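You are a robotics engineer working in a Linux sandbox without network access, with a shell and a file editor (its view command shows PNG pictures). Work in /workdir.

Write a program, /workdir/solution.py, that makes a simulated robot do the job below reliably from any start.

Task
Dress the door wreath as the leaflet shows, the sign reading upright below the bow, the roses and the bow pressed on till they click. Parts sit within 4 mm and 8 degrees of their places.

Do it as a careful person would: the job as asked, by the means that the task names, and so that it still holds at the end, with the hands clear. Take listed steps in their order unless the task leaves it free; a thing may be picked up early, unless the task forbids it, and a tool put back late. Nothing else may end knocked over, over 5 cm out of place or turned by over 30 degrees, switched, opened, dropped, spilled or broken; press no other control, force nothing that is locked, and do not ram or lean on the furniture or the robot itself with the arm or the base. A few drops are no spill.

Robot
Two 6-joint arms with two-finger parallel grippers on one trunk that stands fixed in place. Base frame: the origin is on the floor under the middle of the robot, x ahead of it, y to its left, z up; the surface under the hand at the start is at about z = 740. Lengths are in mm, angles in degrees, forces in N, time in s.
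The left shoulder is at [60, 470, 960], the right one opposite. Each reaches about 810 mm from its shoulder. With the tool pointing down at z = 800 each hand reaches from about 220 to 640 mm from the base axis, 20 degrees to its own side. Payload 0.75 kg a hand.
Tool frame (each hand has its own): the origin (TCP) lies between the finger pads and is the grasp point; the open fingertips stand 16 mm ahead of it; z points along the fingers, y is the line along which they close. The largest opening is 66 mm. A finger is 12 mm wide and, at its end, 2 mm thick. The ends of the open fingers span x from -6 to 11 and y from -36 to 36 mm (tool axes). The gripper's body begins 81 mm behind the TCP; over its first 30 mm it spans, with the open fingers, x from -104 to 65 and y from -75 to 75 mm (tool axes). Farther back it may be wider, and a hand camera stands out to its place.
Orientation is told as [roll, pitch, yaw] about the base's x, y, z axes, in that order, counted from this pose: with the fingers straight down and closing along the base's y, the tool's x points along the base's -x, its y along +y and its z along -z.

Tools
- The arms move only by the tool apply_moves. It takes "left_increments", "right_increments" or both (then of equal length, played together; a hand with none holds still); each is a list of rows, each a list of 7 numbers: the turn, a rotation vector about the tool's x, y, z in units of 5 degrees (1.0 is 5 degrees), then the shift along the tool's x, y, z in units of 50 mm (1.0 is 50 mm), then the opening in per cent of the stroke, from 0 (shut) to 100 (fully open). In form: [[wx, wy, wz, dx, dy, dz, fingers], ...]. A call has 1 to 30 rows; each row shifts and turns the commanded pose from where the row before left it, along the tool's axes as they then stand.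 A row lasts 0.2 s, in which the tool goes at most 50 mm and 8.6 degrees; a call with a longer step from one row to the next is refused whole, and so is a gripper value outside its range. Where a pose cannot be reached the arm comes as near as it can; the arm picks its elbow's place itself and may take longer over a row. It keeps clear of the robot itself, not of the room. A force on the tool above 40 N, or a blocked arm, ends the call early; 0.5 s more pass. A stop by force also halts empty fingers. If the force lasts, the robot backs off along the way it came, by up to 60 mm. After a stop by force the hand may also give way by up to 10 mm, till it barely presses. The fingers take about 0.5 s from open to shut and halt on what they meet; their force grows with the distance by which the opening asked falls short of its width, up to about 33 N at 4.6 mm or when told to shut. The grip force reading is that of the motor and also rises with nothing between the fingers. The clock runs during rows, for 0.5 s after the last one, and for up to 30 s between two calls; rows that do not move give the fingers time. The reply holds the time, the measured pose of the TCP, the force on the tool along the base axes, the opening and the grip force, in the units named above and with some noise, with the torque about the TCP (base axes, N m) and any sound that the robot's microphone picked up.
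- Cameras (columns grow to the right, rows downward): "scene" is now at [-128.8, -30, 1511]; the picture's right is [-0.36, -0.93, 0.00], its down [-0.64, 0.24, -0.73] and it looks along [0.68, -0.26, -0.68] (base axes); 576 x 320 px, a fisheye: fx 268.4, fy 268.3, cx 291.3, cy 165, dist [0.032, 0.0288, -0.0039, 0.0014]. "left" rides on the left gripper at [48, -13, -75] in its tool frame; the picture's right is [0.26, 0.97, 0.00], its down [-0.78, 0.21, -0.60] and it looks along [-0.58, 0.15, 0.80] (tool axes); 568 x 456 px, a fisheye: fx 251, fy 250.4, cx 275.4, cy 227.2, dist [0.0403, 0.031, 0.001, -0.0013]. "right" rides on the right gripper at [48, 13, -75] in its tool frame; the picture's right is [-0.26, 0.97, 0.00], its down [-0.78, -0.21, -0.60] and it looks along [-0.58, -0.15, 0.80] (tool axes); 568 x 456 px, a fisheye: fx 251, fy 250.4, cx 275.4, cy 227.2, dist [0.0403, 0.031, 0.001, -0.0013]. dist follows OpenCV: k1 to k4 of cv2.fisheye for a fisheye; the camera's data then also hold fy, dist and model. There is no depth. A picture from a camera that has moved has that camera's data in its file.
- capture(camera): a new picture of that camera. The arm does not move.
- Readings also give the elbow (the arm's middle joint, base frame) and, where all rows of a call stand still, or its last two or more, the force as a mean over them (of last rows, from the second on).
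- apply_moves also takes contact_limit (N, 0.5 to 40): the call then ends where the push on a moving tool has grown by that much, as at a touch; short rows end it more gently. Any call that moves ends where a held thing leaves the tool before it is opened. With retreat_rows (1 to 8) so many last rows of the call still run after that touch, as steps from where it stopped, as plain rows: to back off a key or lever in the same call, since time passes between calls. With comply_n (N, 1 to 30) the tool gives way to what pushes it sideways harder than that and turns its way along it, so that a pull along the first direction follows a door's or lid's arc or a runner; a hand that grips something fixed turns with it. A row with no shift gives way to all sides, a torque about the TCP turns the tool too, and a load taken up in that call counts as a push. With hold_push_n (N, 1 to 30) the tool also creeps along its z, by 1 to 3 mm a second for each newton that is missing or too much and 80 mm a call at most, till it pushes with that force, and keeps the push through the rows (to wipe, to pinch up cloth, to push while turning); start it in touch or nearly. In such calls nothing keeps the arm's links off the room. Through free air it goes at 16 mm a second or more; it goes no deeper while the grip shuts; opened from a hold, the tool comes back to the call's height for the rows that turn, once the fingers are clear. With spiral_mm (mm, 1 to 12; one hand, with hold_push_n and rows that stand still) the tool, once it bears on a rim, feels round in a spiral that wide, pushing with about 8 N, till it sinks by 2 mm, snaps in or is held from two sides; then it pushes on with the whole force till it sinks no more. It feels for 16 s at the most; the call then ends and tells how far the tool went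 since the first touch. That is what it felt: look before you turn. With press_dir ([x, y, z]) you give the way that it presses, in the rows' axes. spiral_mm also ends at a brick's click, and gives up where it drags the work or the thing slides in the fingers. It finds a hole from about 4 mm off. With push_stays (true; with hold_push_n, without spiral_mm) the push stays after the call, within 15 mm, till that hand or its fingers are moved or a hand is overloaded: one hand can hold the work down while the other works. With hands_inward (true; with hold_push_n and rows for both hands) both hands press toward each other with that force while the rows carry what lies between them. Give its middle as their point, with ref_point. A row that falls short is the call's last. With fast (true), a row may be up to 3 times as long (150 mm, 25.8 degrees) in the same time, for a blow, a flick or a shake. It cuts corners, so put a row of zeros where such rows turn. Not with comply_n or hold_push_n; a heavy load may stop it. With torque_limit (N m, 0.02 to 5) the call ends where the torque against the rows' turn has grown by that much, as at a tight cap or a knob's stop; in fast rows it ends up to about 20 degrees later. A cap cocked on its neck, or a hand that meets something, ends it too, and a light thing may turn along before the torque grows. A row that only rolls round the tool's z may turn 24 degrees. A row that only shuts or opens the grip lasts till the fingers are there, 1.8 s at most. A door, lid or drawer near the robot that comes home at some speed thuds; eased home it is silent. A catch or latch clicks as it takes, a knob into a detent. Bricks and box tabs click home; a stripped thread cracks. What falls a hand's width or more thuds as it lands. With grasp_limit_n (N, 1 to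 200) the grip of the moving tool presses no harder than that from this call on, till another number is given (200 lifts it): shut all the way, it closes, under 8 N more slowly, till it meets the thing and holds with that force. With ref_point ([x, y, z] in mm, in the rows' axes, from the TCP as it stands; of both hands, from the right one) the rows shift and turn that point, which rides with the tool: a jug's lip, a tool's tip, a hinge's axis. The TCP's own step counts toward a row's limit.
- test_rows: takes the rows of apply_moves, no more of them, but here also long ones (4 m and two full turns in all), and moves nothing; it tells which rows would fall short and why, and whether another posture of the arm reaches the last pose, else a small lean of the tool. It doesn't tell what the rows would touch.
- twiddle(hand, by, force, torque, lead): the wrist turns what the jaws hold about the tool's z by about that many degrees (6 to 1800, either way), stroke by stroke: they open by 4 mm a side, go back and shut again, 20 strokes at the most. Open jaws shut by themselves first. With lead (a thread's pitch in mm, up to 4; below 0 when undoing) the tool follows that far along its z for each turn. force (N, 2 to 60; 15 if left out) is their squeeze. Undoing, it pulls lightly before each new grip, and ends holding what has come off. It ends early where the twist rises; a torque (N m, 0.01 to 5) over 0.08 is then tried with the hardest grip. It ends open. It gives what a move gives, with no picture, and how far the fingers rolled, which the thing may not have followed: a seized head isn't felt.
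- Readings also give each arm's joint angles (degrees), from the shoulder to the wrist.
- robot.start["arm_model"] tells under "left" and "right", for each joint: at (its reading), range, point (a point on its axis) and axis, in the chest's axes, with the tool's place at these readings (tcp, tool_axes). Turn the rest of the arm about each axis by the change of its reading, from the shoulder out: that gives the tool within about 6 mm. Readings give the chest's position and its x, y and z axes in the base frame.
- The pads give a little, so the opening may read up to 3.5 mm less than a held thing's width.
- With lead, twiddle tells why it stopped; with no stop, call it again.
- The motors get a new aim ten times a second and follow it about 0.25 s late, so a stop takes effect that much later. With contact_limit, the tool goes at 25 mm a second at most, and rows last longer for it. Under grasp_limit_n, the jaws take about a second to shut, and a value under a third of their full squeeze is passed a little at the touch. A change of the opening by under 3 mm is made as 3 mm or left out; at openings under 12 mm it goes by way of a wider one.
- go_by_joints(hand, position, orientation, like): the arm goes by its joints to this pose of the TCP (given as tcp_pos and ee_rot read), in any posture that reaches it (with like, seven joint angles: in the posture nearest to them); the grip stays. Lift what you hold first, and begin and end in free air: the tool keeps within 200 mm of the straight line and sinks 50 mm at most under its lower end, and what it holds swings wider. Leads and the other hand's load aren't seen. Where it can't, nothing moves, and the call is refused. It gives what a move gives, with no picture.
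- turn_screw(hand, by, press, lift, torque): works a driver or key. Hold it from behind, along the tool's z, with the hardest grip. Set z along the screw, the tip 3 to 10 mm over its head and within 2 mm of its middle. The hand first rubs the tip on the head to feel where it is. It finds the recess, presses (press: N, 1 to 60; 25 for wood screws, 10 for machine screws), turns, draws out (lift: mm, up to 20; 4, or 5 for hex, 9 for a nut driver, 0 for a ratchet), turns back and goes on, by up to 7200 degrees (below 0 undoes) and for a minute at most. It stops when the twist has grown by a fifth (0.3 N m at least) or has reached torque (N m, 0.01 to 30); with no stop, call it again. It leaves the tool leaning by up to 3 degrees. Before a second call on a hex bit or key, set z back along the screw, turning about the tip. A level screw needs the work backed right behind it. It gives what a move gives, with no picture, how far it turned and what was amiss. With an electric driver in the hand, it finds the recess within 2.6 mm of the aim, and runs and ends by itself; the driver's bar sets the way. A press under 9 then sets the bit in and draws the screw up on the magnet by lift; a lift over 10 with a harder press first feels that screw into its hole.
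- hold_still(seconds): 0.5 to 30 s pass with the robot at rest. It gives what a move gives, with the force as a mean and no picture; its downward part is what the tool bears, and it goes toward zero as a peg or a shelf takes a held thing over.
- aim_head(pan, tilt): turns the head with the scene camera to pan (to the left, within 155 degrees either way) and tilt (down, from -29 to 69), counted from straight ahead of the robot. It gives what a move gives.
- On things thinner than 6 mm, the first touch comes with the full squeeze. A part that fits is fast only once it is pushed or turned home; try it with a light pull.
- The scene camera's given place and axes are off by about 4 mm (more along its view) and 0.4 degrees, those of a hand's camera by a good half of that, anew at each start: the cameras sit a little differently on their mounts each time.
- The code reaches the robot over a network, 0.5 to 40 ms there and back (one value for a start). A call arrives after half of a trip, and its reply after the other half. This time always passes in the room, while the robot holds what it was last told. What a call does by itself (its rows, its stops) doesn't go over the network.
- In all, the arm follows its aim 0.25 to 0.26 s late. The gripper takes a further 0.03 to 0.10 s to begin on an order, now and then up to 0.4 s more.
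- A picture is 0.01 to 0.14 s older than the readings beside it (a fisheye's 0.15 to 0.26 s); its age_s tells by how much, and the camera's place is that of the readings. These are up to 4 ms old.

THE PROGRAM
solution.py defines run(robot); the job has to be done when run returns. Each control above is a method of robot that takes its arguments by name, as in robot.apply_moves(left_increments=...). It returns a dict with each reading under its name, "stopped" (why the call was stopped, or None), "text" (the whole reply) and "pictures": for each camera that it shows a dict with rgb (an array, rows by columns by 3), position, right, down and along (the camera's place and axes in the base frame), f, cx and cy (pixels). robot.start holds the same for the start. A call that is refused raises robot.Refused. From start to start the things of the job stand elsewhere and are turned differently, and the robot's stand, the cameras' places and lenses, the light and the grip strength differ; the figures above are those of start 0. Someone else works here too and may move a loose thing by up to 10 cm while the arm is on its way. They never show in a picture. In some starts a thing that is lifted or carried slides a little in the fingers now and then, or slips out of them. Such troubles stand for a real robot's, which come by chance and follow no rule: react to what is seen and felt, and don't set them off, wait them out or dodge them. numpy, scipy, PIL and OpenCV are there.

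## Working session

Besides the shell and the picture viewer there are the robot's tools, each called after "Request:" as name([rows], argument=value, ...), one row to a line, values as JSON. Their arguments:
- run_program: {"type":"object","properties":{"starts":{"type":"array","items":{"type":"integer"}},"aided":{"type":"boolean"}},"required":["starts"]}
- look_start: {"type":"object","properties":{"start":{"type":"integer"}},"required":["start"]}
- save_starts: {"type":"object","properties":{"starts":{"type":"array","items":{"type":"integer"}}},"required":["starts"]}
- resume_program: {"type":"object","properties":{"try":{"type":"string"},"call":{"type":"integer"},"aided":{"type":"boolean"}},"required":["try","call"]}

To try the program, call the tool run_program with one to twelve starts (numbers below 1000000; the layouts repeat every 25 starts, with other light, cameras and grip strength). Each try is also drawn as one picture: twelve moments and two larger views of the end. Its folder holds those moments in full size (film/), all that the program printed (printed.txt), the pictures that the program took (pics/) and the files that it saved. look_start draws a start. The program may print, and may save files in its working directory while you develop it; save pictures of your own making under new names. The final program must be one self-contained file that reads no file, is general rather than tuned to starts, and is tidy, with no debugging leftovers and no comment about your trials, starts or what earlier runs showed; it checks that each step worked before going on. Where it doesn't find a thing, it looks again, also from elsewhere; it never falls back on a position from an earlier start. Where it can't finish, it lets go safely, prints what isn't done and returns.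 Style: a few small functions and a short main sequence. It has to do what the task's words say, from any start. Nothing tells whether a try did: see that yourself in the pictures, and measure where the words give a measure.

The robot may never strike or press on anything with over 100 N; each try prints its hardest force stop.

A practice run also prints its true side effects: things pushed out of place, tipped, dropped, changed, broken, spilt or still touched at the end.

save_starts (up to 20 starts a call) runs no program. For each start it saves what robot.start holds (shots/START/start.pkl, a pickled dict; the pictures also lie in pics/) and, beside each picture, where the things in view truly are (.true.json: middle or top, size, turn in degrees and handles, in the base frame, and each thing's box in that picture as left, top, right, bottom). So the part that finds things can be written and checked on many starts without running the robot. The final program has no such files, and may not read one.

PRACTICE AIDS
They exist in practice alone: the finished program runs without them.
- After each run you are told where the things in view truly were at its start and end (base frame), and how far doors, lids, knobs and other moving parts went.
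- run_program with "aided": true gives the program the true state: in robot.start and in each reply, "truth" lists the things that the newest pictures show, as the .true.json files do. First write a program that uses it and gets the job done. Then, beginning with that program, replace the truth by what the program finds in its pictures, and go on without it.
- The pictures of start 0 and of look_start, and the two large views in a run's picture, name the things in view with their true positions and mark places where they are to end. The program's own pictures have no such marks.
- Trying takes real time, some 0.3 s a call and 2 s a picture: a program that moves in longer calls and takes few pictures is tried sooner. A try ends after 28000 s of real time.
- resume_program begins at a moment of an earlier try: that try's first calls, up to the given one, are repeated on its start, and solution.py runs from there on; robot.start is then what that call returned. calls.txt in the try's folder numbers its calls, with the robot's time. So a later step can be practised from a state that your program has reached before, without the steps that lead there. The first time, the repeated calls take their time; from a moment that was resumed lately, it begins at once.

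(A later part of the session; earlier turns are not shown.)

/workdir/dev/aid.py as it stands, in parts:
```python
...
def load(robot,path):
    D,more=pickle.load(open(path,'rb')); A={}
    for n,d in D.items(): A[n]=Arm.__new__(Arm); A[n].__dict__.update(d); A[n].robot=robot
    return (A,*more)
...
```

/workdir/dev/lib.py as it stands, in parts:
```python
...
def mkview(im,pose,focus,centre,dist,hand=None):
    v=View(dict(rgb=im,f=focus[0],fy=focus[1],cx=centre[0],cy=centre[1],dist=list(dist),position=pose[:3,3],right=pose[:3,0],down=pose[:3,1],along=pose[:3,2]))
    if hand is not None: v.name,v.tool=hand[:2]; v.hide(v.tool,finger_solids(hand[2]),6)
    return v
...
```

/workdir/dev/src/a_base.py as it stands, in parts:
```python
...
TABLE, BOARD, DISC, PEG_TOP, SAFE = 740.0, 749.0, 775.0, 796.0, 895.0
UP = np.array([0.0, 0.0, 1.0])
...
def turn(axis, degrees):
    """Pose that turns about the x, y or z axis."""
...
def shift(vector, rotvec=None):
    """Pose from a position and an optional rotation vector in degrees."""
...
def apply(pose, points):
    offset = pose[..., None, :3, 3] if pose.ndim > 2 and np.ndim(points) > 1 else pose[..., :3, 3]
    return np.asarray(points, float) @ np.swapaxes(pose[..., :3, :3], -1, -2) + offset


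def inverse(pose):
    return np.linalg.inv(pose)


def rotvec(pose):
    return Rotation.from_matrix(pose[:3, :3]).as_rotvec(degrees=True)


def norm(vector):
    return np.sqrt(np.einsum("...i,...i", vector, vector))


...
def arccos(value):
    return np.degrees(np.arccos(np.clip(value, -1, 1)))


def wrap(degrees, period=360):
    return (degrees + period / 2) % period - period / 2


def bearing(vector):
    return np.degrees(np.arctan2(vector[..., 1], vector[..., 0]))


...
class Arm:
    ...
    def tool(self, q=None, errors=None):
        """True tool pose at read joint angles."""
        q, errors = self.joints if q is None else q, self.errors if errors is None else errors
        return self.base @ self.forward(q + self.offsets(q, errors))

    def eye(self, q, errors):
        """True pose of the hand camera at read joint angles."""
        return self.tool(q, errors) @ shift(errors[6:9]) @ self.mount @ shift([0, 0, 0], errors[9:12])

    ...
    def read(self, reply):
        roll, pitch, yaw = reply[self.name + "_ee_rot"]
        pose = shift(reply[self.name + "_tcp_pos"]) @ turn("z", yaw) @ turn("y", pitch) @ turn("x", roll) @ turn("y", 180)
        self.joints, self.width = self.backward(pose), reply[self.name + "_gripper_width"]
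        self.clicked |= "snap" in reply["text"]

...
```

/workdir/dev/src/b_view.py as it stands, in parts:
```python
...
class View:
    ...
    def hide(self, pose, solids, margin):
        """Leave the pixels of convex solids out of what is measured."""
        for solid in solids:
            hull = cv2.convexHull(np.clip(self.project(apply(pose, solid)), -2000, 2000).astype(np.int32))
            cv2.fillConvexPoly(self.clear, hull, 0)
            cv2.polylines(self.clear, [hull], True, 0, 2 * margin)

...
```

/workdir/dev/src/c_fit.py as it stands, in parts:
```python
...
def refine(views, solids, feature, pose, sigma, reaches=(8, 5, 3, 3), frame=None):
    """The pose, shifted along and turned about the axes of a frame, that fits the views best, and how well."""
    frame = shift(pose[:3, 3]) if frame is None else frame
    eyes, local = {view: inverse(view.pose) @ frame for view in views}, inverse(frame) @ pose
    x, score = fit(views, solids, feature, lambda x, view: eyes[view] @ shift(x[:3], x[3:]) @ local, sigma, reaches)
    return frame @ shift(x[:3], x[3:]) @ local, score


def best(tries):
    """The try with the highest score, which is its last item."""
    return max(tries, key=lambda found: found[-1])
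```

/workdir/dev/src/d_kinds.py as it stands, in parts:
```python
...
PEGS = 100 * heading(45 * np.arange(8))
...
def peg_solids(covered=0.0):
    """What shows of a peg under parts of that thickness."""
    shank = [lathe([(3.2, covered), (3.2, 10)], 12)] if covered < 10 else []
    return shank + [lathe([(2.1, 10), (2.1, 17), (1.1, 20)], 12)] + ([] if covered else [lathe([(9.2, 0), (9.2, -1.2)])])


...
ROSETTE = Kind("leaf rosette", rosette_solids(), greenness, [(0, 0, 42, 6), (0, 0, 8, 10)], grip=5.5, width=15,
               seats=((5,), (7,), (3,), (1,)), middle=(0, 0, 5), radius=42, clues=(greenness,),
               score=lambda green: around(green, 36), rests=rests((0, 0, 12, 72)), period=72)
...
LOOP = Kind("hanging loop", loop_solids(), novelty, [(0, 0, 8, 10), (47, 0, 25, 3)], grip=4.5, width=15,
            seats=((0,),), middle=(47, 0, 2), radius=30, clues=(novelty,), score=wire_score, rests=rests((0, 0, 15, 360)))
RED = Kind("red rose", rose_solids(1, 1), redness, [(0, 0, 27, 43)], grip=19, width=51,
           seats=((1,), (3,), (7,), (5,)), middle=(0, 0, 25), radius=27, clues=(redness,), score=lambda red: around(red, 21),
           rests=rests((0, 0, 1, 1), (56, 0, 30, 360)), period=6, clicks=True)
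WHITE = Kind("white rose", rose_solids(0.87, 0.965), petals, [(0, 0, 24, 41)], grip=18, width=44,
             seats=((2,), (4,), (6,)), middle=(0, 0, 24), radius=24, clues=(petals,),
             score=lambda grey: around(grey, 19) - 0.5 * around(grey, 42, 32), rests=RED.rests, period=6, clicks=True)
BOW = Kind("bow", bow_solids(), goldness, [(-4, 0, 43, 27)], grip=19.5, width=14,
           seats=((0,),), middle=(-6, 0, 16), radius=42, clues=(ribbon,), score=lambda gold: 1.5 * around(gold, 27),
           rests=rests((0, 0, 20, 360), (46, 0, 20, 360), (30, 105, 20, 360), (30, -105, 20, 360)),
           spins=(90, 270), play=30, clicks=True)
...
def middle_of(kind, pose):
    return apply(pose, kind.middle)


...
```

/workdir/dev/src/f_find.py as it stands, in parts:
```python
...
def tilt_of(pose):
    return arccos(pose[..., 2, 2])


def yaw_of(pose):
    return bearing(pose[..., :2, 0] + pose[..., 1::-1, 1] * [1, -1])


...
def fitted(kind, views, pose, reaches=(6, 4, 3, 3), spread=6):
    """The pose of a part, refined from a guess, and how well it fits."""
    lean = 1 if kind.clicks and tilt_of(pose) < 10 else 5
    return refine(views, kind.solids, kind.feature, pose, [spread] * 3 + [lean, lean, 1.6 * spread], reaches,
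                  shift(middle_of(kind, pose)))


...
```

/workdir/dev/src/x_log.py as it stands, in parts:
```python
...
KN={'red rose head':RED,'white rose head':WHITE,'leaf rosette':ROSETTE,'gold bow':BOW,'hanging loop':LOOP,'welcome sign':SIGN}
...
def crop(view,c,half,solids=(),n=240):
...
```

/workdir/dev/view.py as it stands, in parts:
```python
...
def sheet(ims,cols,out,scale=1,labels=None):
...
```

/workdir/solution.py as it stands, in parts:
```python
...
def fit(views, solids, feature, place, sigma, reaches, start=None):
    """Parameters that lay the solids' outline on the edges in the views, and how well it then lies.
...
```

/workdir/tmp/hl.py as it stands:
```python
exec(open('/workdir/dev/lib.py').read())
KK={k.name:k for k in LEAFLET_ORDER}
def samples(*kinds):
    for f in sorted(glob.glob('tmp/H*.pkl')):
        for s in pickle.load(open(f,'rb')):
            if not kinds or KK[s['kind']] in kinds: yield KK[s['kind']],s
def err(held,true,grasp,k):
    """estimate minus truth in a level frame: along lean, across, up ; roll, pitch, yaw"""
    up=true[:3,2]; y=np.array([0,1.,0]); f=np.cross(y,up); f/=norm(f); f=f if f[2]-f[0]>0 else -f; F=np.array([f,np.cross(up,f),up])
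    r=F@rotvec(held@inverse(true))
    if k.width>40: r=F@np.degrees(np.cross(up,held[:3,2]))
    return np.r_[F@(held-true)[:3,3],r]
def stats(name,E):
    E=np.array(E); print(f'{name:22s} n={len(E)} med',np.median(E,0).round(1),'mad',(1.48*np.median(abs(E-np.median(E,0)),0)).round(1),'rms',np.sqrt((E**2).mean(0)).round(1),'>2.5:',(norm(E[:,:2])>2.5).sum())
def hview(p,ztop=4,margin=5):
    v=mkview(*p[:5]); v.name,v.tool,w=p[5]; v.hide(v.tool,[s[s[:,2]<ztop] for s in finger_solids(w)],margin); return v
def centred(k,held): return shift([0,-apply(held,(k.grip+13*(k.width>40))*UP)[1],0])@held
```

```bash
cd /workdir; cat > tmp/h3.py <<'EOF'
exec(open('/workdir/tmp/hl.py').read())
E={}
def lev(tool,held,k):
    P=tool@held; up=P[:3,2]; y=tool[:3,1]; f=np.cross(y,up); f/=norm(f); F=np.eye(4); F[:3,:3]=np.c_[f,np.cross(up,f),up]; F[:3,3]=apply(P,(k.grip+13*(k.width>40))*UP); return F
def hfit(V,k,held,sigma,reaches=(8,5,3,3)):
    F=lev(np.eye(4),held,k); eyes={v:inverse(v.pose)@v.tool@F for v in V}; local=inverse(F)@held
    x,sc=fit(V,k.solids,k.feature,lambda x,v:eyes[v]@shift(x[:3],x[3:])@local,sigma,reaches)
    return F@shift(x[:3],x[3:])@local,sc
if __name__=='__main__':
  for k,s in samples():
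    if s['cost']>8: continue
    V=[hview(p) for p,_ in s['hand']]; h0=centred(k,s['held0'])
    if k is BOW:
        pass
    def add(name,h): E.setdefault((k.name,name),[]).append(err(h,s['true'],s['grasp'],k))
    add('0 prior',h0); yaw={LOOP:6,BOW:1.5}.get(k,3); roll={BOW:6}.get(k,3)
    for nm,sg in (('a',[1.5,1,1,roll,1,yaw]),('b',[1,.7,.5,roll,.5,yaw])):
        add('1 '+nm+' last',hfit(V[-1:],k,h0,sg)[0]); add('2 '+nm+' all',hfit(V[1:],k,h0,np.array(sg)/2)[0])
  for k in sorted(E): stats(k[0][:5]+' '+k[1],E[k])
EOF
python3 tmp/h3.py
```

```text
bow 0 prior            n=13 med [ 0.6 -0.4 -0.1 -0.3 -0.3 -0.1] mad [1.8 2.6 2.3 6.8 0.3 0.6] rms [1.7 2.3 1.6 5.8 1.5 1. ] >2.5: 8
bow 1 a last           n=13 med [ 0.5 -0.6  0.3  0.1 -0.2 -0. ] mad [0.9 0.4 1.3 2.8 1.1 1. ] rms [1.4 1.3 1.3 2.8 1.4 1.1] >2.5: 3
bow 1 b last           n=13 med [ 0.7 -0.8  0.2  0.2 -0.2 -0.1] mad [1.  1.1 2.2 4.7 0.6 1.3] rms [1.4 1.4 1.4 3.7 1.5 1.3] >2.5: 4
bow 2 a all            n=13 med [ 0.2 -1.1  0.7  0.   0.1 -0. ] mad [1.4 0.9 1.4 2.4 0.9 0.7] rms [1.8 1.6 1.4 2.6 1.3 0.8] >2.5: 4
bow 2 b all            n=13 med [ 0.5 -0.8  0.3 -0.1 -0.2 -0.2] mad [1.  0.7 2.3 3.1 0.6 1.4] rms [1.4 1.6 1.4 3.9 1.4 1.3] >2.5: 5
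hangi 0 prior          n=11 med [-0.4  0.7 -0.7  0.4  0.8  0.2] mad [0.9 1.4 0.5 1.  0.9 2.8] rms [1.7 1.2 0.8 0.9 1.2 5.4] >2.5: 3
hangi 1 a last         n=11 med [-0.2  0.7 -0.1  0.5  0.3 -1. ] mad [0.7 0.9 0.9 0.7 1.4 1.3] rms [1.2 1.1 0.7 0.9 1.2 4.5] >2.5: 1
hangi 1 b last         n=11 med [-0.1  0.4 -0.5  0.7  0.7 -0.9] mad [0.7 1.4 0.6 0.3 1.2 1.1] rms [1.3 1.1 0.7 0.9 1.1 4.5] >2.5: 2
hangi 2 a all          n=11 med [-0.5  0.3 -0.1  0.4  0.2 -0.8] mad [0.7 1.4 0.5 0.6 1.1 1.1] rms [1.3 1.1 0.6 1.  1.  4.2] >2.5: 1
hangi 2 b all          n=11 med [-0.1  0.2 -0.5  0.3  0.7 -0.7] mad [0.7 1.2 0.6 0.8 1.1 0.7] rms [1.3 1.1 0.7 1.4 1.1 4.2] >2.5: 2
leaf  0 prior          n=5 med [-0.2 -0.1 -0.2 -0.2 -0.3  0.3] mad [3.5 1.  0.8 0.4 0.2 0.7] rms [4.7 3.3 0.7 0.5 0.4 1.9] >2.5: 2
leaf  1 a last         n=5 med [-0.4 -0.4  0.4 -0.3 -0.6  0.1] mad [0.5 1.6 0.2 0.5 0.4 0.3] rms [3.8 3.  0.9 0.4 0.6 0.4] >2.5: 2
leaf  1 b last         n=5 med [-0.3 -0.3  0.3 -0.3 -0.4  0.2] mad [0.2 1.7 0.3 0.6 0.5 0.5] rms [3.8 3.  0.8 0.5 0.4 0.4] >2.5: 2
leaf  2 a all          n=5 med [-0.5 -0.4  0.5 -0.2 -0.6  0.2] mad [1.2 1.6 0.2 0.2 0.4 0.6] rms [3.8 3.  0.9 0.4 0.8 0.3] >2.5: 2
leaf  2 b all          n=5 med [-0.3 -0.3  0.3 -0.2 -0.5  0.3] mad [0.5 1.6 0.3 0.2 0.4 0.5] rms [3.8 3.  0.9 0.4 0.5 0.4] >2.5: 2
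red r 0 prior          n=18 med [ 0.1  0.4 -0.3 -1.2  0.5 -0. ] mad [1.2 1.6 1.2 2.6 1.1 0. ] rms [1.1 2.1 1.1 2.8 0.9 0. ] >2.5: 4
red r 1 a last         n=18 med [-0.1  0.4  0.4 -0.3  0.4  0. ] mad [1.4 1.2 1.2 1.3 0.7 0. ] rms [1.4 1.9 1.3 2.2 0.9 0. ] >2.5: 7
red r 1 b last         n=18 med [ 0.2  0.4 -0.1 -0.7  0.5 -0. ] mad [1.  1.4 1.2 1.7 1.  0. ] rms [1.1 2.  1.1 2.7 0.9 0. ] >2.5: 3
red r 2 a all          n=18 med [-0.4  0.3  0.5 -0.2  0.3 -0. ] mad [1.3 1.3 1.  1.1 0.8 0. ] rms [1.4 1.5 1.3 1.4 0.9 0. ] >2.5: 4
red r 2 b all          n=18 med [ 0.1  0.3 -0.1 -0.6  0.5  0. ] mad [1.2 1.2 1.2 1.4 1.  0. ] rms [1.2 1.5 1.1 1.5 0.9 0. ] >2.5: 2
white 0 prior          n=25 med [ 0.2  0.6 -0.1  0.3  0.5  0. ] mad [1.2 1.2 0.6 0.8 0.9 0. ] rms [1.5 1.2 0.7 1.  0.9 0. ] >2.5: 6
white 1 a last         n=25 med [-0.5  0.8 -0.3  0.5  0.5 -0. ] mad [0.9 0.9 0.6 1.1 0.8 0. ] rms [1.4 1.1 0.8 1.  0.9 0. ] >2.5: 3
white 1 b last         n=25 med [-0.3  0.8 -0.1  0.5  0.5  0. ] mad [0.9 0.9 0.7 1.1 0.8 0. ] rms [1.4 1.1 0.7 1.1 0.9 0. ] >2.5: 3
white 2 a all          n=25 med [-0.5  0.3 -0.1 -0.1  0.6 -0. ] mad [0.8 0.6 0.6 0.9 0.8 0. ] rms [1.3 0.9 0.8 0.9 0.9 0. ] >2.5: 3
white 2 b all          n=25 med [-0.5  0.3 -0.1 -0.2  0.6 -0. ] mad [0.6 0.7 0.7 0.9 0.8 0. ] rms [1.3 1.  0.7 1.1 0.9 0. ] >2.5: 3
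```

```bash
cd /workdir; cat > tmp/h4.py <<'EOF'
exec(open('/workdir/tmp/hl.py').read())
CEN={RED:(0,0,21.8),WHITE:(0,0,20.3),BOW:(-12,0,14),LOOP:(31.5,0,5.2),ROSETTE:(0,-4.2,5)}
for k,s in samples():
    e=err(centred(k,s['held0']),s['true'],s['grasp'],k)
    if s['cost']>5.5 or abs(e[:3]).max()>3.5:
        print(s['n'],s['i'],k.name,round(s['cost']),e.round(1))
        for p,T in s['hand']:
            tool=p[5][1]; P=tool@s['held0']; c=apply(P,CEN[k]); t=[t for t in T if KN.get(t['name']) is k and norm(t['centre']-c)<30]
            if t: t=t[0]; print('    ',(tool[:3,:3].T@(t['centre']-c)).round(1),'tilt',t['tilt'],round(tilt_of(P)),'yaw',round(wrap(t['yaw']+90-yaw_of(P),k.period)),'w',p[5][2])
EOF
python3 tmp/h4.py
```

```text
0 2 bow 9 [-1.8 -2.4  0.1 -8.8 -0.1 -5.6]
     [-1.7  0.6 -2.7] tilt 1 11 yaw 10 w 14.3
     [-2.   0.5 -0.9] tilt 2 11 yaw 6 w 13.7
     [-1.4 -0.1 -1. ] tilt 2 11 yaw 6 w 13.7
     [-1.5  0.3 -0.6] tilt 17 26 yaw 5 w 13.7
     [-2.1 -0.5 -1.4] tilt 20 18 yaw 6 w 13.7
     [-1.6 -0.  -1.1] tilt 7 0 yaw 5 w 13.4
16 5 white rose 6 [ 1.8  0.6 -0.6  0.7  0.1 -0. ]
     [ 1.1 -0.4 -1.5] tilt 0 1 yaw 1 w 45.6
     [ 0.9 -0.1 -1.8] tilt 0 1 yaw 2 w 45.6
     [ 0.7 -0.2 -1.7] tilt 1 2 yaw 2 w 45.6
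     [ 0.4 -1.3 -2. ] tilt 18 17 yaw -3 w 45.6
     [ 1.8  0.4 -1.4] tilt 23 23 yaw -1 w 45.6
     [ 2.9 -1.  -0.4] tilt 0 0 yaw 3 w 44.6
16 7 leaf rosette 39 [ 7.9 -3.9  0.8  0.7  0.  -4.8]
     [ 7.3  1.1 -4.2] tilt 0 0 yaw 7 w 14.8
     [ 7.4  2.  -4.2] tilt 1 1 yaw 8 w 14.8
     [ 7.4  1.9 -3.3] tilt 1 1 yaw 7 w 14.8
     [ 6.2  1.6 -3.7] tilt 23 23 yaw 6 w 14.8
     [ 6.4  1.4 -3.9] tilt 29 30 yaw 1 w 14.4
     [ 7.   2.3 -3.8] tilt 0 1 yaw 0 w 14.4
16 10 white rose 6 [ 0.4  0.8 -1.7 -0.4  0.5 -0. ]
     [-1.4 -1.6 -1.5] tilt 0 1 yaw -3 w 44.2
     [-1.5 -1.8 -1.8] tilt 0 1 yaw -3 w 44.2
     [-1.1 -1.9 -1.1] tilt 1 1 yaw -2 w 44.2
     [-1.5 -2.3 -1.3] tilt 18 17 yaw 3 w 44.2
     [-1.1 -1.5 -2.6] tilt 24 24 yaw 0 w 44.2
     [ 1.5 -1.8 -1. ] tilt 0 0 yaw -3 w 44.2
21 0 red rose 6 [-1.2 -5.5  1.5 -6.   1.3 -0. ]
     [0.4 6.3 1.4] tilt 5 1 yaw 3 w 52.2
     [0.6 5.8 1.3] tilt 6 1 yaw 2 w 52.2
     [0.4 5.6 2.1] tilt 6 2 yaw 3 w 52.2
     [0.4 5.8 2.6] tilt 18 19 yaw -3 w 52.2
     [-0.2  6.1  1.1] tilt 16 22 yaw -2 w 52.2
     [-1.2  3.8 -0.7] tilt 6 0 yaw 3 w 52.2
21 3 hanging loop 19 [-1.1 -1.  -1.3  0.9 -0.1 -2.8]
     [ 0.4 -0.4 -1.8] tilt 1 1 yaw 1 w 15.0
     [ 0.4 -0.5 -1.2] tilt 1 1 yaw 1 w 15.0
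     [ 1.1 -1.  -1.1] tilt 1 0 yaw 1 w 15.0
     [ 0.2 -1.5 -0.4] tilt 22 22 yaw 1 w 15.0
     [-0.6 -0.5 -0.4] tilt 30 29 yaw -2 w 15.0
     [-1.  -2.6 -1. ] tilt 1 0 yaw 6 w 15.0
21 6 bow 7 [-2.  -4.1  0.6 -8.9 -0.1 -2.4]
     [-2.2  0.9 -0.7] tilt 1 11 yaw 3 w 13.9
     [-2.5  1.6 -0.3] tilt 1 11 yaw 2 w 13.9
     [-2.   1.3 -1.4] tilt 2 11 yaw 3 w 13.9
     [-2.8  1.5 -0.3] tilt 21 27 yaw -1 w 13.9
     [-2.   1.1 -1.4] tilt 25 20 yaw 4 w 13.9
     [-1.4  3.6 -0.6] tilt 8 0 yaw 2 w 13.7
21 8 leaf rosette 4 [ 9.3 -7.1 -0.9 -0.2 -0.2  4.2]
     [ 6.6  9.4 -7. ] tilt 0 1 yaw -4 w 14.2
     [ 7.7  9.9 -6.6] tilt 1 1 yaw -4 w 14.2
     [ 7.7  9.3 -6.3] tilt 2 2 yaw -4 w 14.2
     [ 8.   8.8 -5.3] tilt 22 22 yaw -3 w 14.2
     [ 6.9  9.3 -6.9] tilt 30 30 yaw -8 w 14.2
     [ 6.5  7.4 -5.9] tilt 1 1 yaw -4 w 14.2
21 9 red rose 9 [ 3.4  0.8 -0.1  1.4 -1.2 -0. ]
     [ 0.1 -1.7  0. ] tilt 1 1 yaw 2 w 52.1
     [ 0.6 -1.1 -0.6] tilt 1 1 yaw 2 w 52.1
     [ 1.2 -0.8 -1.1] tilt 1 1 yaw 2 w 52.1
     [ 2.2 -0.9 -1.3] tilt 15 18 yaw -2 w 52.1
     [ 3.9 -1.1 -2.8] tilt 20 20 yaw 2 w 50.9
     [ 2.8 -1.  -4.1] tilt 1 0 yaw 0 w 50.9
3 1 white rose 6 [-2.7  0.1 -0.2 -0.3  0.8 -0. ]
     [-2.2 -0.   0.2] tilt 0 0 yaw 0 w 44.5
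     [-2.1  0.6 -0.2] tilt 1 1 yaw 0 w 44.5
     [-3.1  1.   0.9] tilt 1 2 yaw 1 w 44.5
     [-2.6 -0.2  2.8] tilt 19 18 yaw 0 w 44.5
     [-3.   1.2  0.9] tilt 25 25 yaw 1 w 44.5
     [-0.2  0.1  0.7] tilt 1 0 yaw 1 w 44.5
3 3 hanging loop 54 [-0.2  0.7 -1.4  0.1 -0.1  5.2]
     [-1.4 -1.2 -1.7] tilt 1 1 yaw -2 w 14.6
     [-0.3 -1.2 -2.1] tilt 2 2 yaw -2 w 14.6
     [-0.1 -0.1 -1. ] tilt 2 2 yaw -3 w 14.6
     [-0.1  0.6 -1. ] tilt 24 24 yaw -1 w 14.6
     [ 3.8 -2.6 -3.9] tilt 30 30 yaw -12 w 14.1
     [ 3.3 -3.5 -3.1] tilt 0 0 yaw -10 w 14.1
3 5 white rose 8 [-3.8 -0.6  0.3  0.3  1.7 -0. ]
     [-2.6 -2.   0.2] tilt 0 1 yaw 3 w 44.2
     [-2.7 -1.6  0.9] tilt 1 1 yaw 3 w 44.2
     [-3.4 -0.7  1.4] tilt 1 2 yaw 3 w 44.2
     [-2.6 -1.5  3.8] tilt 19 18 yaw -2 w 44.2
     [-4.2 -0.8  1.7] tilt 24 25 yaw 0 w 44.2
     [-0.7 -2.4  0.8] tilt 2 0 yaw 2 w 44.2
5 8 leaf rosette 3 [-4.4 -0.8 -0.2  0.8 -0.4 -0.2]
     [-4.8  0.3  1.5] tilt 1 0 yaw 0 w 14.9
     [-4.   0.8  1.2] tilt 1 1 yaw 0 w 14.9
     [-4.1  1.   2.2] tilt 2 1 yaw 0 w 14.9
     [-3.9 -0.7  1.7] tilt 18 19 yaw 1 w 14.9
     [-4.5 -0.   2.5] tilt 25 24 yaw -3 w 14.9
     [-3.9 -0.7  1. ] tilt 0 0 yaw 0 w 14.9
8 0 red rose 10 [ 2.9 -3.1  0.8  0.5  1.6  0. ]
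     [ 2.8  3.2 -1.9] tilt 1 2 yaw 0 w 51.8
     [ 2.6  3.6 -1.3] tilt 1 2 yaw 1 w 51.8
     [ 2.9  3.8 -1.4] tilt 1 3 yaw 0 w 51.8
     [3.1 4.4 0.2] tilt 17 18 yaw 0 w 51.8
     [ 3.9  4.4 -1. ] tilt 26 28 yaw 2 w 51.1
     [ 4.2  0.  -2.6] tilt 2 0 yaw 0 w 51.1
8 4 red rose 21 [ 3.2  3.2  2.7 -0.5 -1.5  0. ]
     [ 4.  -3.9 -0.2] tilt 0 2 yaw -1 w 51.7
     [ 4.1 -4.1 -0.2] tilt 1 1 yaw 0 w 51.7
     [ 4.5 -4.   0.1] tilt 1 1 yaw -1 w 51.7
     [ 4.8 -4.8  0.6] tilt 18 20 yaw 0 w 51.7
     [ 3.4 -3.   2.5] tilt 17 16 yaw -1 w 51.7
     [ 2.   1.5 -1.8] tilt 1 0 yaw 0 w 51.7
8 5 white rose 12 [ 0.4  2.2  2.2 -0.2 -0.7 -0. ]
     [ 1.  -2.1  1.2] tilt 1 0 yaw -1 w 45.0
     [ 1.5 -1.9  1.4] tilt 1 1 yaw 0 w 45.0
     [ 0.7 -2.7  1.7] tilt 2 2 yaw 0 w 45.0
     [ 1.6 -3.   2.7] tilt 19 19 yaw 1 w 45.0
     [ 1.6 -0.6  3. ] tilt 24 24 yaw -3 w 45.0
     [ 2.3  1.5 -0.6] tilt 1 1 yaw 2 w 44.5
8 7 leaf rosette 22 [-7.3 -1.5 -1.4  0.8  0.6 -1.3]
     [-7.6  0.9  1. ] tilt 0 1 yaw -1 w 14.9
     [-7.8  0.5  1.9] tilt 1 0 yaw 0 w 14.9
     [-7.8  1.1  1.8] tilt 1 0 yaw 0 w 14.9
     [-7.4  1.6  1.3] tilt 19 19 yaw -2 w 14.9
     [-6.4  2.1  1.3] tilt 24 25 yaw 2 w 14.9
     [-6.8  5.5  2.7] tilt 1 0 yaw 4 w 14.8
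8 8 red rose 8 [ 2.2 -3.2  0.8 -0.3  0.5 -0. ]
     [ 1.5  3.1 -1.7] tilt 1 0 yaw -1 w 51.5
     [ 1.6  3.  -1.2] tilt 0 0 yaw -1 w 51.5
     [ 1.5  4.3 -1. ] tilt 0 1 yaw -1 w 51.5
     [ 2.5  3.4 -0.4] tilt 16 16 yaw 0 w 50.9
     [ 2.6  3.9 -0.8] tilt 25 25 yaw -2 w 50.9
     [ 2.9 -0.1 -2.2] tilt 1 0 yaw 2 w 50.9
8 10 white rose 14 [ 1.1 -2.4  2.5  1.3 -1.  -0. ]
     [2.  3.5 0.8] tilt 0 1 yaw 2 w 44.6
     [1.9 4.1 1.5] tilt 1 1 yaw 2 w 44.6
     [2.2 4.3 1.7] tilt 1 1 yaw 2 w 44.6
     [2.  3.9 3.1] tilt 17 19 yaw 1 w 44.6
     [0.8 3.9 3. ] tilt 22 22 yaw -3 w 44.6
     [ 3.4  0.  -1.1] tilt 1 0 yaw 2 w 44.5
```

```bash
cd /workdir; cat > tmp/h5.py <<'EOF'
exec(open('/workdir/tmp/h3.py').read().split("if __name__")[0])
CEN={RED:(0,0,21.8),WHITE:(0,0,20.3),BOW:(-12,0,14),LOOP:(31.5,0,5.2)}
OUT=[]
for k,s in samples(RED,WHITE,BOW,LOOP):
    if len(s['hand'])<6: continue
    p,T=s['hand'][5]; v=hview(p); tool=v.tool; P=tool@s['true']
    t=[t for t in T if KN.get(t['name']) is k and norm(t['centre']-apply(P,CEN[k]))<20]; r=[t for t in T if 'vine' in t['name']]
    if not t or not r: continue
    t,r=t[0],r[0]; R=shift([*r['centre'][:2],DISC])@turn('z',r['yaw']+90)
    if k.width<40: P=shift(P[:3,3])@turn('z',wrap(t['yaw']+90-yaw_of(P)))@shift(-P[:3,3])@P
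    P=shift(t['centre']-apply(P,CEN[k]))@P
    v.hide(P,k.solids,4); pegs=apply(R,PEGS); i=norm(pegs-P[:3,3]).argmin()
    S=[so+pg for pg in PEGS for so in peg_solids()]
    Re,sc=refine([v],S,whiteness,R,[2,2,1,.3,.3,1],(8,5,3,3),shift(pegs[i]))
    d=apply(Re,PEGS[i])-pegs[i]
    s['rel']=inverse(tool)@shift(d)@P; s['d']=d; s['slid']=abs(s['hand'][5][0][5][2]-s['hand'][1][0][5][2])
    OUT.append(s)
print(len(OUT)); print(np.sqrt(np.mean([s['d']**2 for s in OUT],0)))
pickle.dump(OUT,open('tmp/G.pkl','wb'))
EOF
python3 tmp/h5.py; cat > tmp/h6.py <<'EOF'
exec(open('/workdir/tmp/h3.py').read().split("if __name__")[0])
G=pickle.load(open('tmp/G.pkl','rb'))
for s in G:
    k=KK[s['kind']]
    V=[hview(p) for p,_ in s['hand']]; C=[mkview(*p) for p,_ in s['close']]; P=[mkview(*p) for p,_ in s['pre']]
    def add(name,h): E.setdefault((k.name,name),[]).append(err(h,s['rel'],s['grasp'],k))
    yaw={LOOP:6,BOW:1.5}.get(k,3); roll={BOW:6}.get(k,3)
    p1,_=fitted(k,C,s['pose']); F=shift(middle_of(k,p1))
    p2=refine(P[1:],k.solids,k.feature,p1,[2,2,1,1,1,2],(12,8,5,3),F)[0]
    p3=refine(P,k.solids,k.feature,p1,[2,2,1.5,1,1,2],(12,8,5,3),F)[0]
    for nm,p in (('close',p1),('last',p2),('both',p3)):
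        h0=inverse(s['closed'])@p
        if k is BOW: h0=shift(apply(h0,k.grip*UP))@shift([0,0,0],rotvec(s['held0']))@shift(-k.grip*UP)
        h0=centred(k,h0)
        add(nm+' prior',h0); add(nm+' fit',hfit(V[-1:],k,h0,[1.5,1,1,roll,1,yaw])[0]); add(nm+' all',hfit(V[1:],k,h0,np.array([1.5,1,1,roll,1,yaw])/2)[0])
for k in sorted(E): stats(k[0][:5]+' '+k[1],E[k])
EOF
python3 tmp/h6.py
```

```text
64
[0.55 0.56 0.61]
bow both all           n=7 med [-0.5 -1.3  1.2 -1.7  0.2  0.1] mad [0.1 1.1 0.4 1.6 0.3 1.6] rms [1.1 1.8 1.1 2.3 0.8 1.8] >2.5: 2
bow both fit           n=7 med [-0.4 -0.5  0.6 -0.8  0.1  0.3] mad [0.6 0.5 0.8 1.8 0.4 1.7] rms [0.9 1.8 0.9 2.8 0.9 1.9] >2.5: 2
bow both prior         n=7 med [-0.5 -0.6  0.1 -0.5 -0.2 -0.2] mad [0.9 2.4 1.  6.6 0.4 1.3] rms [0.7 2.6 0.8 5.6 1.1 2. ] >2.5: 3
bow close all          n=7 med [-0.9 -1.3  1.3 -1.7  0.2  0.1] mad [0.5 1.  0.4 1.6 0.4 1.6] rms [1.2 1.7 1.3 2.3 0.8 1.8] >2.5: 2
bow close fit          n=7 med [-0.7 -0.5  1.1 -1.4  0.1  0.2] mad [0.8 0.6 0.7 2.1 0.3 1.2] rms [1.  1.8 1.1 3.  0.8 2. ] >2.5: 2
bow close prior        n=7 med [-0.5 -0.6  1.  -0.5 -0.2 -0.2] mad [0.5 2.3 0.7 6.6 0.4 1.3] rms [0.6 2.5 1.1 5.6 1.1 2. ] >2.5: 3
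bow last all           n=7 med [-1.  -1.2  1.5 -1.8  0.2  0.1] mad [0.5 0.9 0.3 1.6 0.4 1.4] rms [1.4 1.7 1.4 2.4 0.8 1.8] >2.5: 2
bow last fit           n=7 med [-1.  -0.6  1.2 -1.2  0.1  0.2] mad [1.  1.2 0.8 2.2 0.3 1.9] rms [1.2 1.8 1.2 2.8 0.9 1.9] >2.5: 2
bow last prior         n=7 med [-1.  -0.6  1.1 -0.5 -0.2 -0.2] mad [0.9 2.3 1.  6.6 0.4 1.3] rms [1.2 2.5 1.1 5.6 1.1 2. ] >2.5: 3
hangi both all         n=9 med [-0.7  0.4 -0.6  0.7  0.4 -0.1] mad [0.5 0.6 0.6 1.  1.2 5.3] rms [1.1 0.6 1.1 1.5 1.3 5. ] >2.5: 0
hangi both fit         n=9 med [-0.7  0.4 -0.6  0.5  0.6 -0.6] mad [0.4 0.7 0.5 0.9 1.2 2.9] rms [0.9 0.7 1.2 1.2 1.2 4.6] >2.5: 0
hangi both prior       n=9 med [-1.4  0.8 -0.8  1.   0.6 -1.5] mad [0.8 0.4 0.4 0.9 1.3 4.4] rms [1.7 0.8 1.5 1.4 1.1 6.3] >2.5: 1
hangi close all        n=9 med [-0.3  0.4 -0.6  0.3  0.4 -0.2] mad [0.9 0.6 0.5 1.  1.6 7.9] rms [0.9 0.6 1.  1.2 1.2 5.5] >2.5: 0
hangi close fit        n=9 med [-0.3  0.4 -0.7  0.5  1.5 -0.5] mad [0.3 0.6 0.5 0.9 1.  2.7] rms [0.7 0.7 1.1 1.3 1.4 5. ] >2.5: 0
hangi close prior      n=9 med [-0.8  0.8 -1.5  0.6  0.9 -1.9] mad [0.9 0.3 0.3 0.6 1.5 6. ] rms [1.6 0.8 1.4 0.8 1.2 6.8] >2.5: 1
hangi last all         n=9 med [-0.4  0.2 -0.6  0.6  0.2 -0.2] mad [0.3 0.5 0.5 1.1 1.5 5.1] rms [0.8 0.5 1.2 1.1 1.2 5.4] >2.5: 0
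hangi last fit         n=9 med [-0.5  0.4 -0.8 -0.   0.4 -0.6] mad [0.7 0.6 0.6 0.7 1.5 3.3] rms [0.8 0.7 1.3 1.1 1.2 4.7] >2.5: 0
hangi last prior       n=9 med [-0.9  0.8 -1.4  0.8  0.6 -1.8] mad [0.6 0.4 0.6 0.9 1.7 4.5] rms [1.6 0.8 1.6 1.1 1.2 6.7] >2.5: 1
red r both all         n=21 med [-0.  -0.2  0.2 -0.2  0.3 -0. ] mad [1.2 0.8 0.8 1.3 1.3 0. ] rms [1.6 1.  0.9 1.3 1.1 0. ] >2.5: 3
red r both fit         n=21 med [ 0.2 -0.1 -0.  -0.2  0.3  0. ] mad [1.7 1.2 0.7 1.2 1.4 0. ] rms [1.7 1.2 0.9 1.9 1.1 0. ] >2.5: 5
red r both prior       n=21 med [ 0.8 -0.3 -0.2 -0.4  0.3  0. ] mad [1.5 1.1 1.1 2.2 1.5 0. ] rms [1.8 1.5 1.1 2.6 1.1 0. ] >2.5: 6
red r close all        n=21 med [ 0.3 -0.3  0.1 -0.1  0.4 -0. ] mad [1.5 0.7 0.6 1.1 1.  0. ] rms [2.  1.1 0.9 1.3 1.1 0. ] >2.5: 3
red r close fit        n=21 med [ 0.4 -0.2 -0.  -0.2  0.4 -0. ] mad [2.  1.3 0.6 1.2 1.  0. ] rms [2.1 1.5 0.8 2.1 1.2 0. ] >2.5: 7
red r close prior      n=21 med [ 1.3 -0.2 -0.6 -0.5  0.5  0. ] mad [1.2 1.3 1.1 2.1 1.3 0. ] rms [2.1 1.6 1.3 2.6 1.1 0. ] >2.5: 7
red r last all         n=21 med [ 0.2 -0.2  0.2 -0.3  0.3  0. ] mad [1.7 0.8 0.6 1.6 1.2 0. ] rms [1.6 1.  0.9 1.4 1.  0. ] >2.5: 1
red r last fit         n=21 med [ 0.4 -0.2  0.  -0.3  0.3 -0. ] mad [1.4 1.2 0.8 1.5 1.  0. ] rms [1.7 1.3 0.9 2.1 1.  0. ] >2.5: 5
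red r last prior       n=21 med [ 0.7 -0.3 -0.2 -0.5  0.3 -0. ] mad [1.2 1.3 0.9 2.3 1.2 0. ] rms [1.7 1.5 1.1 2.6 1.1 0. ] >2.5: 5
white both all         n=27 med [-0.6  0.1 -0.3  0.1  0.7  0. ] mad [1.  0.5 0.8 0.8 0.8 0. ] rms [1.1 0.4 0.7 0.9 1.  0. ] >2.5: 0
white both fit         n=27 med [-0.5  0.2  0.1  0.4  0.6  0. ] mad [1.4 0.3 0.8 0.9 1.1 0. ] rms [1.7 0.7 0.9 1.1 1.1 0. ] >2.5: 3
white both prior       n=27 med [0.  0.3 0.  0.3 0.5 0. ] mad [1.4 0.5 0.6 1.  0.9 0. ] rms [1.4 0.7 0.7 1.  1.  0. ] >2.5: 3
white close all        n=27 med [-0.4 -0.  -0.3  0.1  0.7  0. ] mad [1.  0.5 0.4 0.7 1.  0. ] rms [1.3 0.4 0.8 0.8 1.  0. ] >2.5: 1
white close fit        n=27 med [-0.2  0.1 -0.3  0.6  0.6 -0. ] mad [1.5 0.4 0.9 1.2 1.  0. ] rms [1.7 0.8 0.9 1.1 1.1 0. ] >2.5: 5
white close prior      n=27 med [ 0.2  0.3 -0.   0.2  0.5 -0. ] mad [1.5 0.5 0.7 0.8 1.2 0. ] rms [1.6 0.7 0.7 1.  1.  0. ] >2.5: 3
white last all         n=27 med [-0.8  0.1 -0.3  0.1  0.7  0. ] mad [0.8 0.4 0.7 0.7 0.9 0. ] rms [1.  0.4 0.7 0.9 1.  0. ] >2.5: 0
white last fit         n=27 med [-0.6  0.2 -0.2  0.3  0.5 -0. ] mad [1.1 0.4 0.6 0.9 1.  0. ] rms [1.5 0.7 0.8 1.1 1.  0. ] >2.5: 3
white last prior       n=27 med [-0.1  0.3  0.1  0.3  0.3 -0. ] mad [1.3 0.5 0.6 0.9 0.9 0. ] rms [1.3 0.7 0.7 1.  1.  0. ] >2.5: 1
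```

```bash
cd /workdir; cat > tmp/h7.py <<'EOF'
exec(open('/workdir/tmp/h3.py').read().split("if __name__")[0])
G=pickle.load(open('tmp/G.pkl','rb')); ims=[]; lab=[]
for s in G:
    k=KK[s['kind']]
    if k is not LOOP: continue
    V=[hview(p) for p,_ in s['hand']]; h0=centred(k,s['held0'])
    r=[]
    for v in V[1:]:
        T=[]
        for a in (0,-8,8,-16,16):
            F=lev(np.eye(4),h0,k); T.append(hfit([v],k,F@turn('z',a)@inverse(F)@h0,[1.5,1,1,2,1,4],(8,5,3,3)))
        h,sc=best(T); r.append((round(err(h,s['rel'],s['grasp'],k)[5]),round(sc,2)))
    print(s['n'],s['i'],round(s['slid'],1),round(err(h0,s['rel'],s['grasp'],k)[5]),r)
    ims.append(crop(v,apply(v.tool@h,(30,0,0)),60,[apply(v.tool@h,so) for so in k.solids],n=330)); lab.append(f"{s['n']} {s['i']}")
sheet(ims,5,'tmp/a.png',1,lab)
EOF
python3 tmp/h7.py
```

```text
0 3 0.0 -2 [(-1, np.float64(0.51)), (2, np.float64(0.43)), (8, np.float64(0.46)), (-1, np.float64(0.45)), (0, np.float64(0.29))]
0 6 0.0 11 [(0, np.float64(0.64)), (1, np.float64(0.48)), (1, np.float64(0.55)), (0, np.float64(0.55)), (1, np.float64(0.46))]
13 3 0.0 -2 [(1, np.float64(0.58)), (1, np.float64(0.58)), (1, np.float64(0.47)), (1, np.float64(0.5)), (2, np.float64(0.31))]
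13 7 0.0 -9 [(6, np.float64(0.49)), (7, np.float64(0.5)), (-9, np.float64(0.32)), (6, np.float64(0.39)), (6, np.float64(0.4))]
21 3 0.0 -6 [(-6, np.float64(0.51)), (-5, np.float64(0.44)), (-7, np.float64(0.5)), (-6, np.float64(0.53)), (-1, np.float64(0.35))]
21 7 0.0 2 [(0, np.float64(0.44)), (0, np.float64(0.47)), (0, np.float64(0.41)), (1, np.float64(0.25)), (-1, np.float64(0.26))]
3 3 0.5 10 [(7, np.float64(0.58)), (8, np.float64(0.5)), (7, np.float64(0.53)), (2, np.float64(0.52)), (2, np.float64(0.45))]
5 3 0.0 -8 [(-2, np.float64(0.4)), (0, np.float64(0.41)), (-2, np.float64(0.42)), (-24, np.float64(0.33)), (8, np.float64(0.18))]
5 7 0.0 1 [(-1, np.float64(0.42)), (-1, np.float64(0.48)), (-1, np.float64(0.3)), (-2, np.float64(0.47)), (-4, np.float64(0.16))]
```

View /workdir/tmp/a.png

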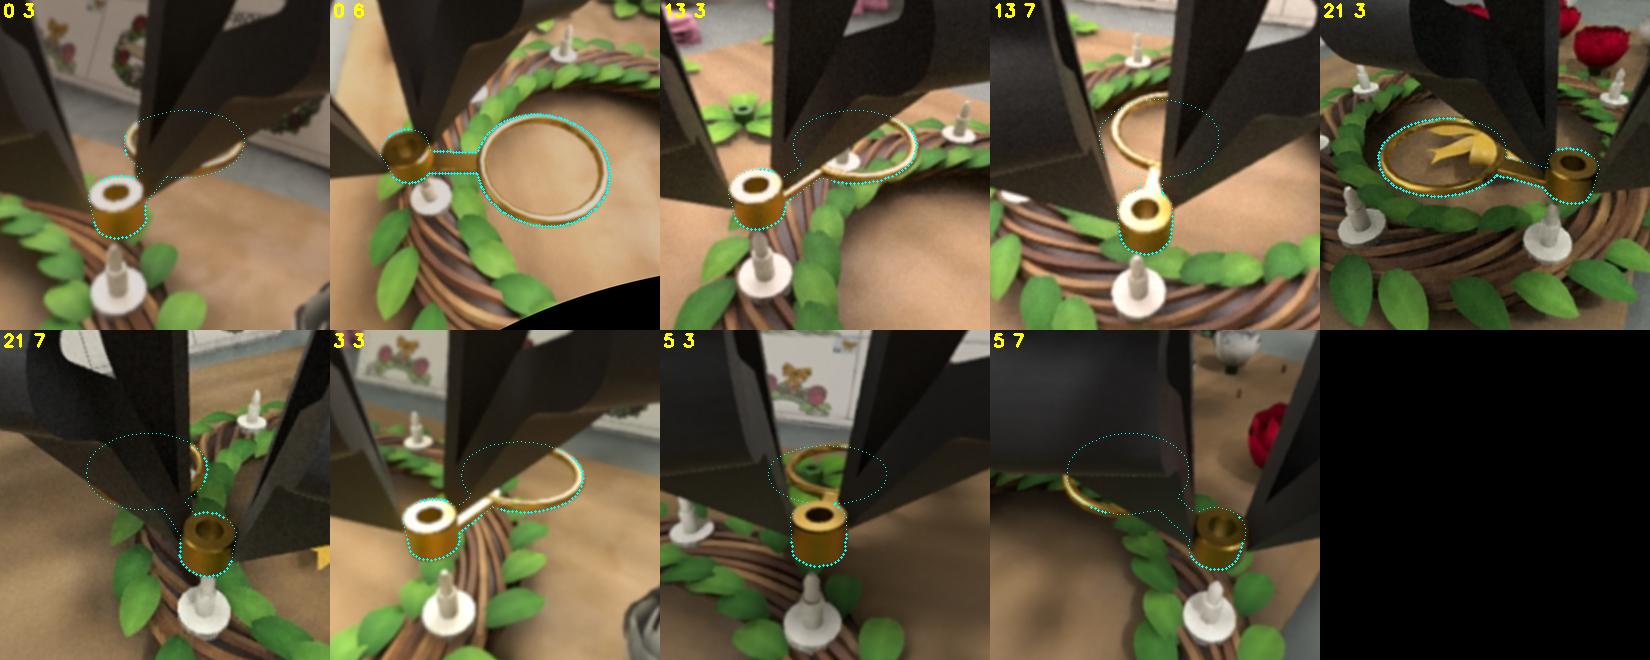

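```bash
cd /workdir; cat > tmp/h8.py <<'EOF'
exec(open('/workdir/tmp/hl.py').read())
for k,s in samples(LOOP,ROSETTE,RED,WHITE):
    r=[]
    for p,T in s['hand'][:3]:
        tool=p[5][1]; P=tool@s['held0']; t=[t for t in T if KN.get(t['name']) is k and norm(t['centre']-P[:3,3])<60]
        if t: t=min(t,key=lambda t:norm(t['centre']-apply(P,k.middle))); r.append(round(wrap(bearing(tool[:3,1])-90-t['yaw']-90),1))
    t=[t for t in s['pre'][-1][1] if KN.get(t['name']) is k]; t=min(t,key=lambda t:norm(t['centre']-apply(s['pose'],k.middle)))
    b=round(wrap(bearing(s['closed'][:3,1])-90-t['yaw']-90),1)
    if k in(LOOP,ROSETTE): print(k.name[:5],s['n'],s['i'],'before',b,'after',r,'w',s['hand'][1][0][5][2],'tilt',round(arccos(-s['grasp'][2,2])), 'mod30',round(wrap(r[1],30)),'mod22',round(wrap(r[1],22.5)),'mod 36',round(wrap(r[1],36)))
EOF
python3 tmp/h8.py | sed 's/np.float64//g' | sort
```

```text
hangi 0 3 before 47.7 after [(46.8), (46.6), (46.6)] w 15.1 tilt 25 mod30 -13 mod22 2 mod 36 11
hangi 0 6 before 118.0 after [(131.0), (131.3), (131.5)] w 15.1 tilt 15 mod30 11 mod22 -4 mod 36 -13
hangi 13 3 before 71.3 after [(70.3), (69.6), (69.8)] w 14.2 tilt 25 mod30 10 mod22 2 mod 36 -2
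hangi 13 7 before 34.9 after [(34.9), (26.7), (26.6)] w 14.2 tilt 15 mod30 -3 mod22 4 mod 36 -9
hangi 16 3 before -117.7 after [(-114.7), (-114.3), (-114.7)] w 14.0 tilt 35 mod30 6 mod22 -2 mod 36 -6
hangi 16 6 before -125.1 after [(-125.0), (-125.9), (-125.5)] w 14.8 tilt 35 mod30 -6 mod22 9 mod 36 -18
hangi 21 3 before -90.4 after [(-91.4), (-91.5), (-91.7)] w 15.0 tilt 25 mod30 -2 mod22 -2 mod 36 16
hangi 21 7 before -48.4 after [(-46.4), (-47.1), (-47.2)] w 15.0 tilt 15 mod30 13 mod22 -2 mod 36 -11
hangi 3 3 before 53.5 after [(56.5), (56.4), (57.1)] w 14.6 tilt 25 mod30 -4 mod22 -11 mod 36 -16
hangi 3 6 before -65.4 after [(-65.5), (-65.6), (-65.7)] w 14.1 tilt 30 mod30 -6 mod22 2 mod 36 6
hangi 5 3 before 29.5 after [(21.5), (21.5), (21.6)] w 14.2 tilt 30 mod30 -8 mod22 -1 mod 36 -14
hangi 5 7 before -49.1 after [(-47.0), (-47.2), (-47.2)] w 15.1 tilt 15 mod30 13 mod22 -2 mod 36 -11
hangi 8 3 before -155.5 after [(-157.4), (-156.6), (-157.0)] w 14.0 tilt 45 mod30 -7 mod22 1 mod 36 -13
leaf  0 7 before -155.8 after [(-156.7), (-156.8), (-156.6)] w 14.0 tilt 35 mod30 -7 mod22 1 mod 36 -13
leaf  13 8 before -161.9 after [(-161.9), (-161.9), (-161.6)] w 14.3 tilt 35 mod30 -12 mod22 -4 mod 36 -18
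leaf  16 7 before 149.4 after [(142.6), (142.3), (143.2)] w 14.8 tilt 35 mod30 -8 mod22 7 mod 36 -2
leaf  21 8 before 108.3 after [(112.3), (112.7), (112.3)] w 14.2 tilt 35 mod30 -7 mod22 0 mod 36 5
leaf  3 7 before 89.8 after [(90.7), (90.7), (90.4)] w 15.1 tilt 45 mod30 1 mod22 1 mod 36 -17
leaf  5 8 before -48.6 after [(-48.6), (-48.6), (-48.6)] w 14.9 tilt 25 mod30 11 mod22 -4 mod 36 -13
leaf  8 7 before -95.2 after [(-95.2), (-95.8), (-95.4)] w 14.9 tilt 25 mod30 -6 mod22 -6 mod 36 12
```

```bash
cd /workdir; grep -n "TROUBLE\|>>" runs/023_start*/notes.txt | cut -c1-230; grep -n ">>" runs/022_start7/notes.txt | cut -c1-200; python3 - <<'EOF'
import pickle,glob,collections,re
c=collections.Counter()
for f in glob.glob('/workdir/runs/02[23]_start*/log.pkl'):
    for name,kw,r in pickle.load(open(f,'rb')):
        for l in r['text'].split('\n'):
            if not re.match(r'(left_|right_|time_s|chest|head pan)',l): c[re.sub(r'-?[\d.]+','#',l)[:170]]+=1
for k,v in c.most_common(30): print(v,k)
EOF
```

```text
runs/023_start0/notes.txt:45:[737]    >> ['heard: thud'] None
runs/023_start0/notes.txt:55:[850] TROUBLE the fingers did not close on the white rose as they should
runs/023_start13/notes.txt:54:[849] TROUBLE the fingers did not close on the bow as they should
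runs/023_start3/notes.txt:21:[296]    >> [] stopped in row 15 (right hand): the held thing left the tool; the commanded pose is now the measured one
runs/023_start3/notes.txt:22:[296] TROUBLE the right arm stopped short: stopped in row 15 (right hand): the held thing left the tool; the commanded pose is now the measured one
runs/023_start8/notes.txt:40:[584]    >> [] stopped in row 6 (right hand): the held thing left the tool; the commanded pose is now the measured one
runs/023_start8/notes.txt:41:[584] TROUBLE the right arm stopped short: stopped in row 6 (right hand): the held thing left the tool; the commanded pose is now the measured one
runs/023_start8/notes.txt:55:[820] TROUBLE the right arm stopped short: out of reach
243:[1063]    >> ['heard: snap'] None
264:[1152]    >> ['heard: snap'] None
299:[1264]    >> ['heard: snap'] None
322:[1346]    >> ['heard: snap'] None
411:[1633]    >> [] stopped in row 2 (right hand): the force on the tool passed its limit at 43 N (the readings are from after the stop); the commanded pose is now the measured one
430:[1716]    >> ['heard: snap'] None
521:[1963]    >> ['heard: snap'] None
658:[2260]    >> ['heard: snap'] None
756:[2514]    >> ['heard: snap'] None
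5300 right joints allow a turn about the tool's z of: [#, #]
1842 taken
1723 left joints allow a turn about the tool's z of: [#, #]
744 stops so far: #, the hardest at # N
8 heard: snap
2 right hand out of reach, approached as far as the arm can: row # (row #: joint # at its end (# is at the shoulder); short by # mm and # degrees)
2 stopped in row # (right hand): the held thing left the tool; the commanded pose is now the measured one
1 heard: thud
1 stopped in row # (right hand): the force on the tool passed its limit at # N (the readings are from after the stop); the commanded pose is now the measured one
```

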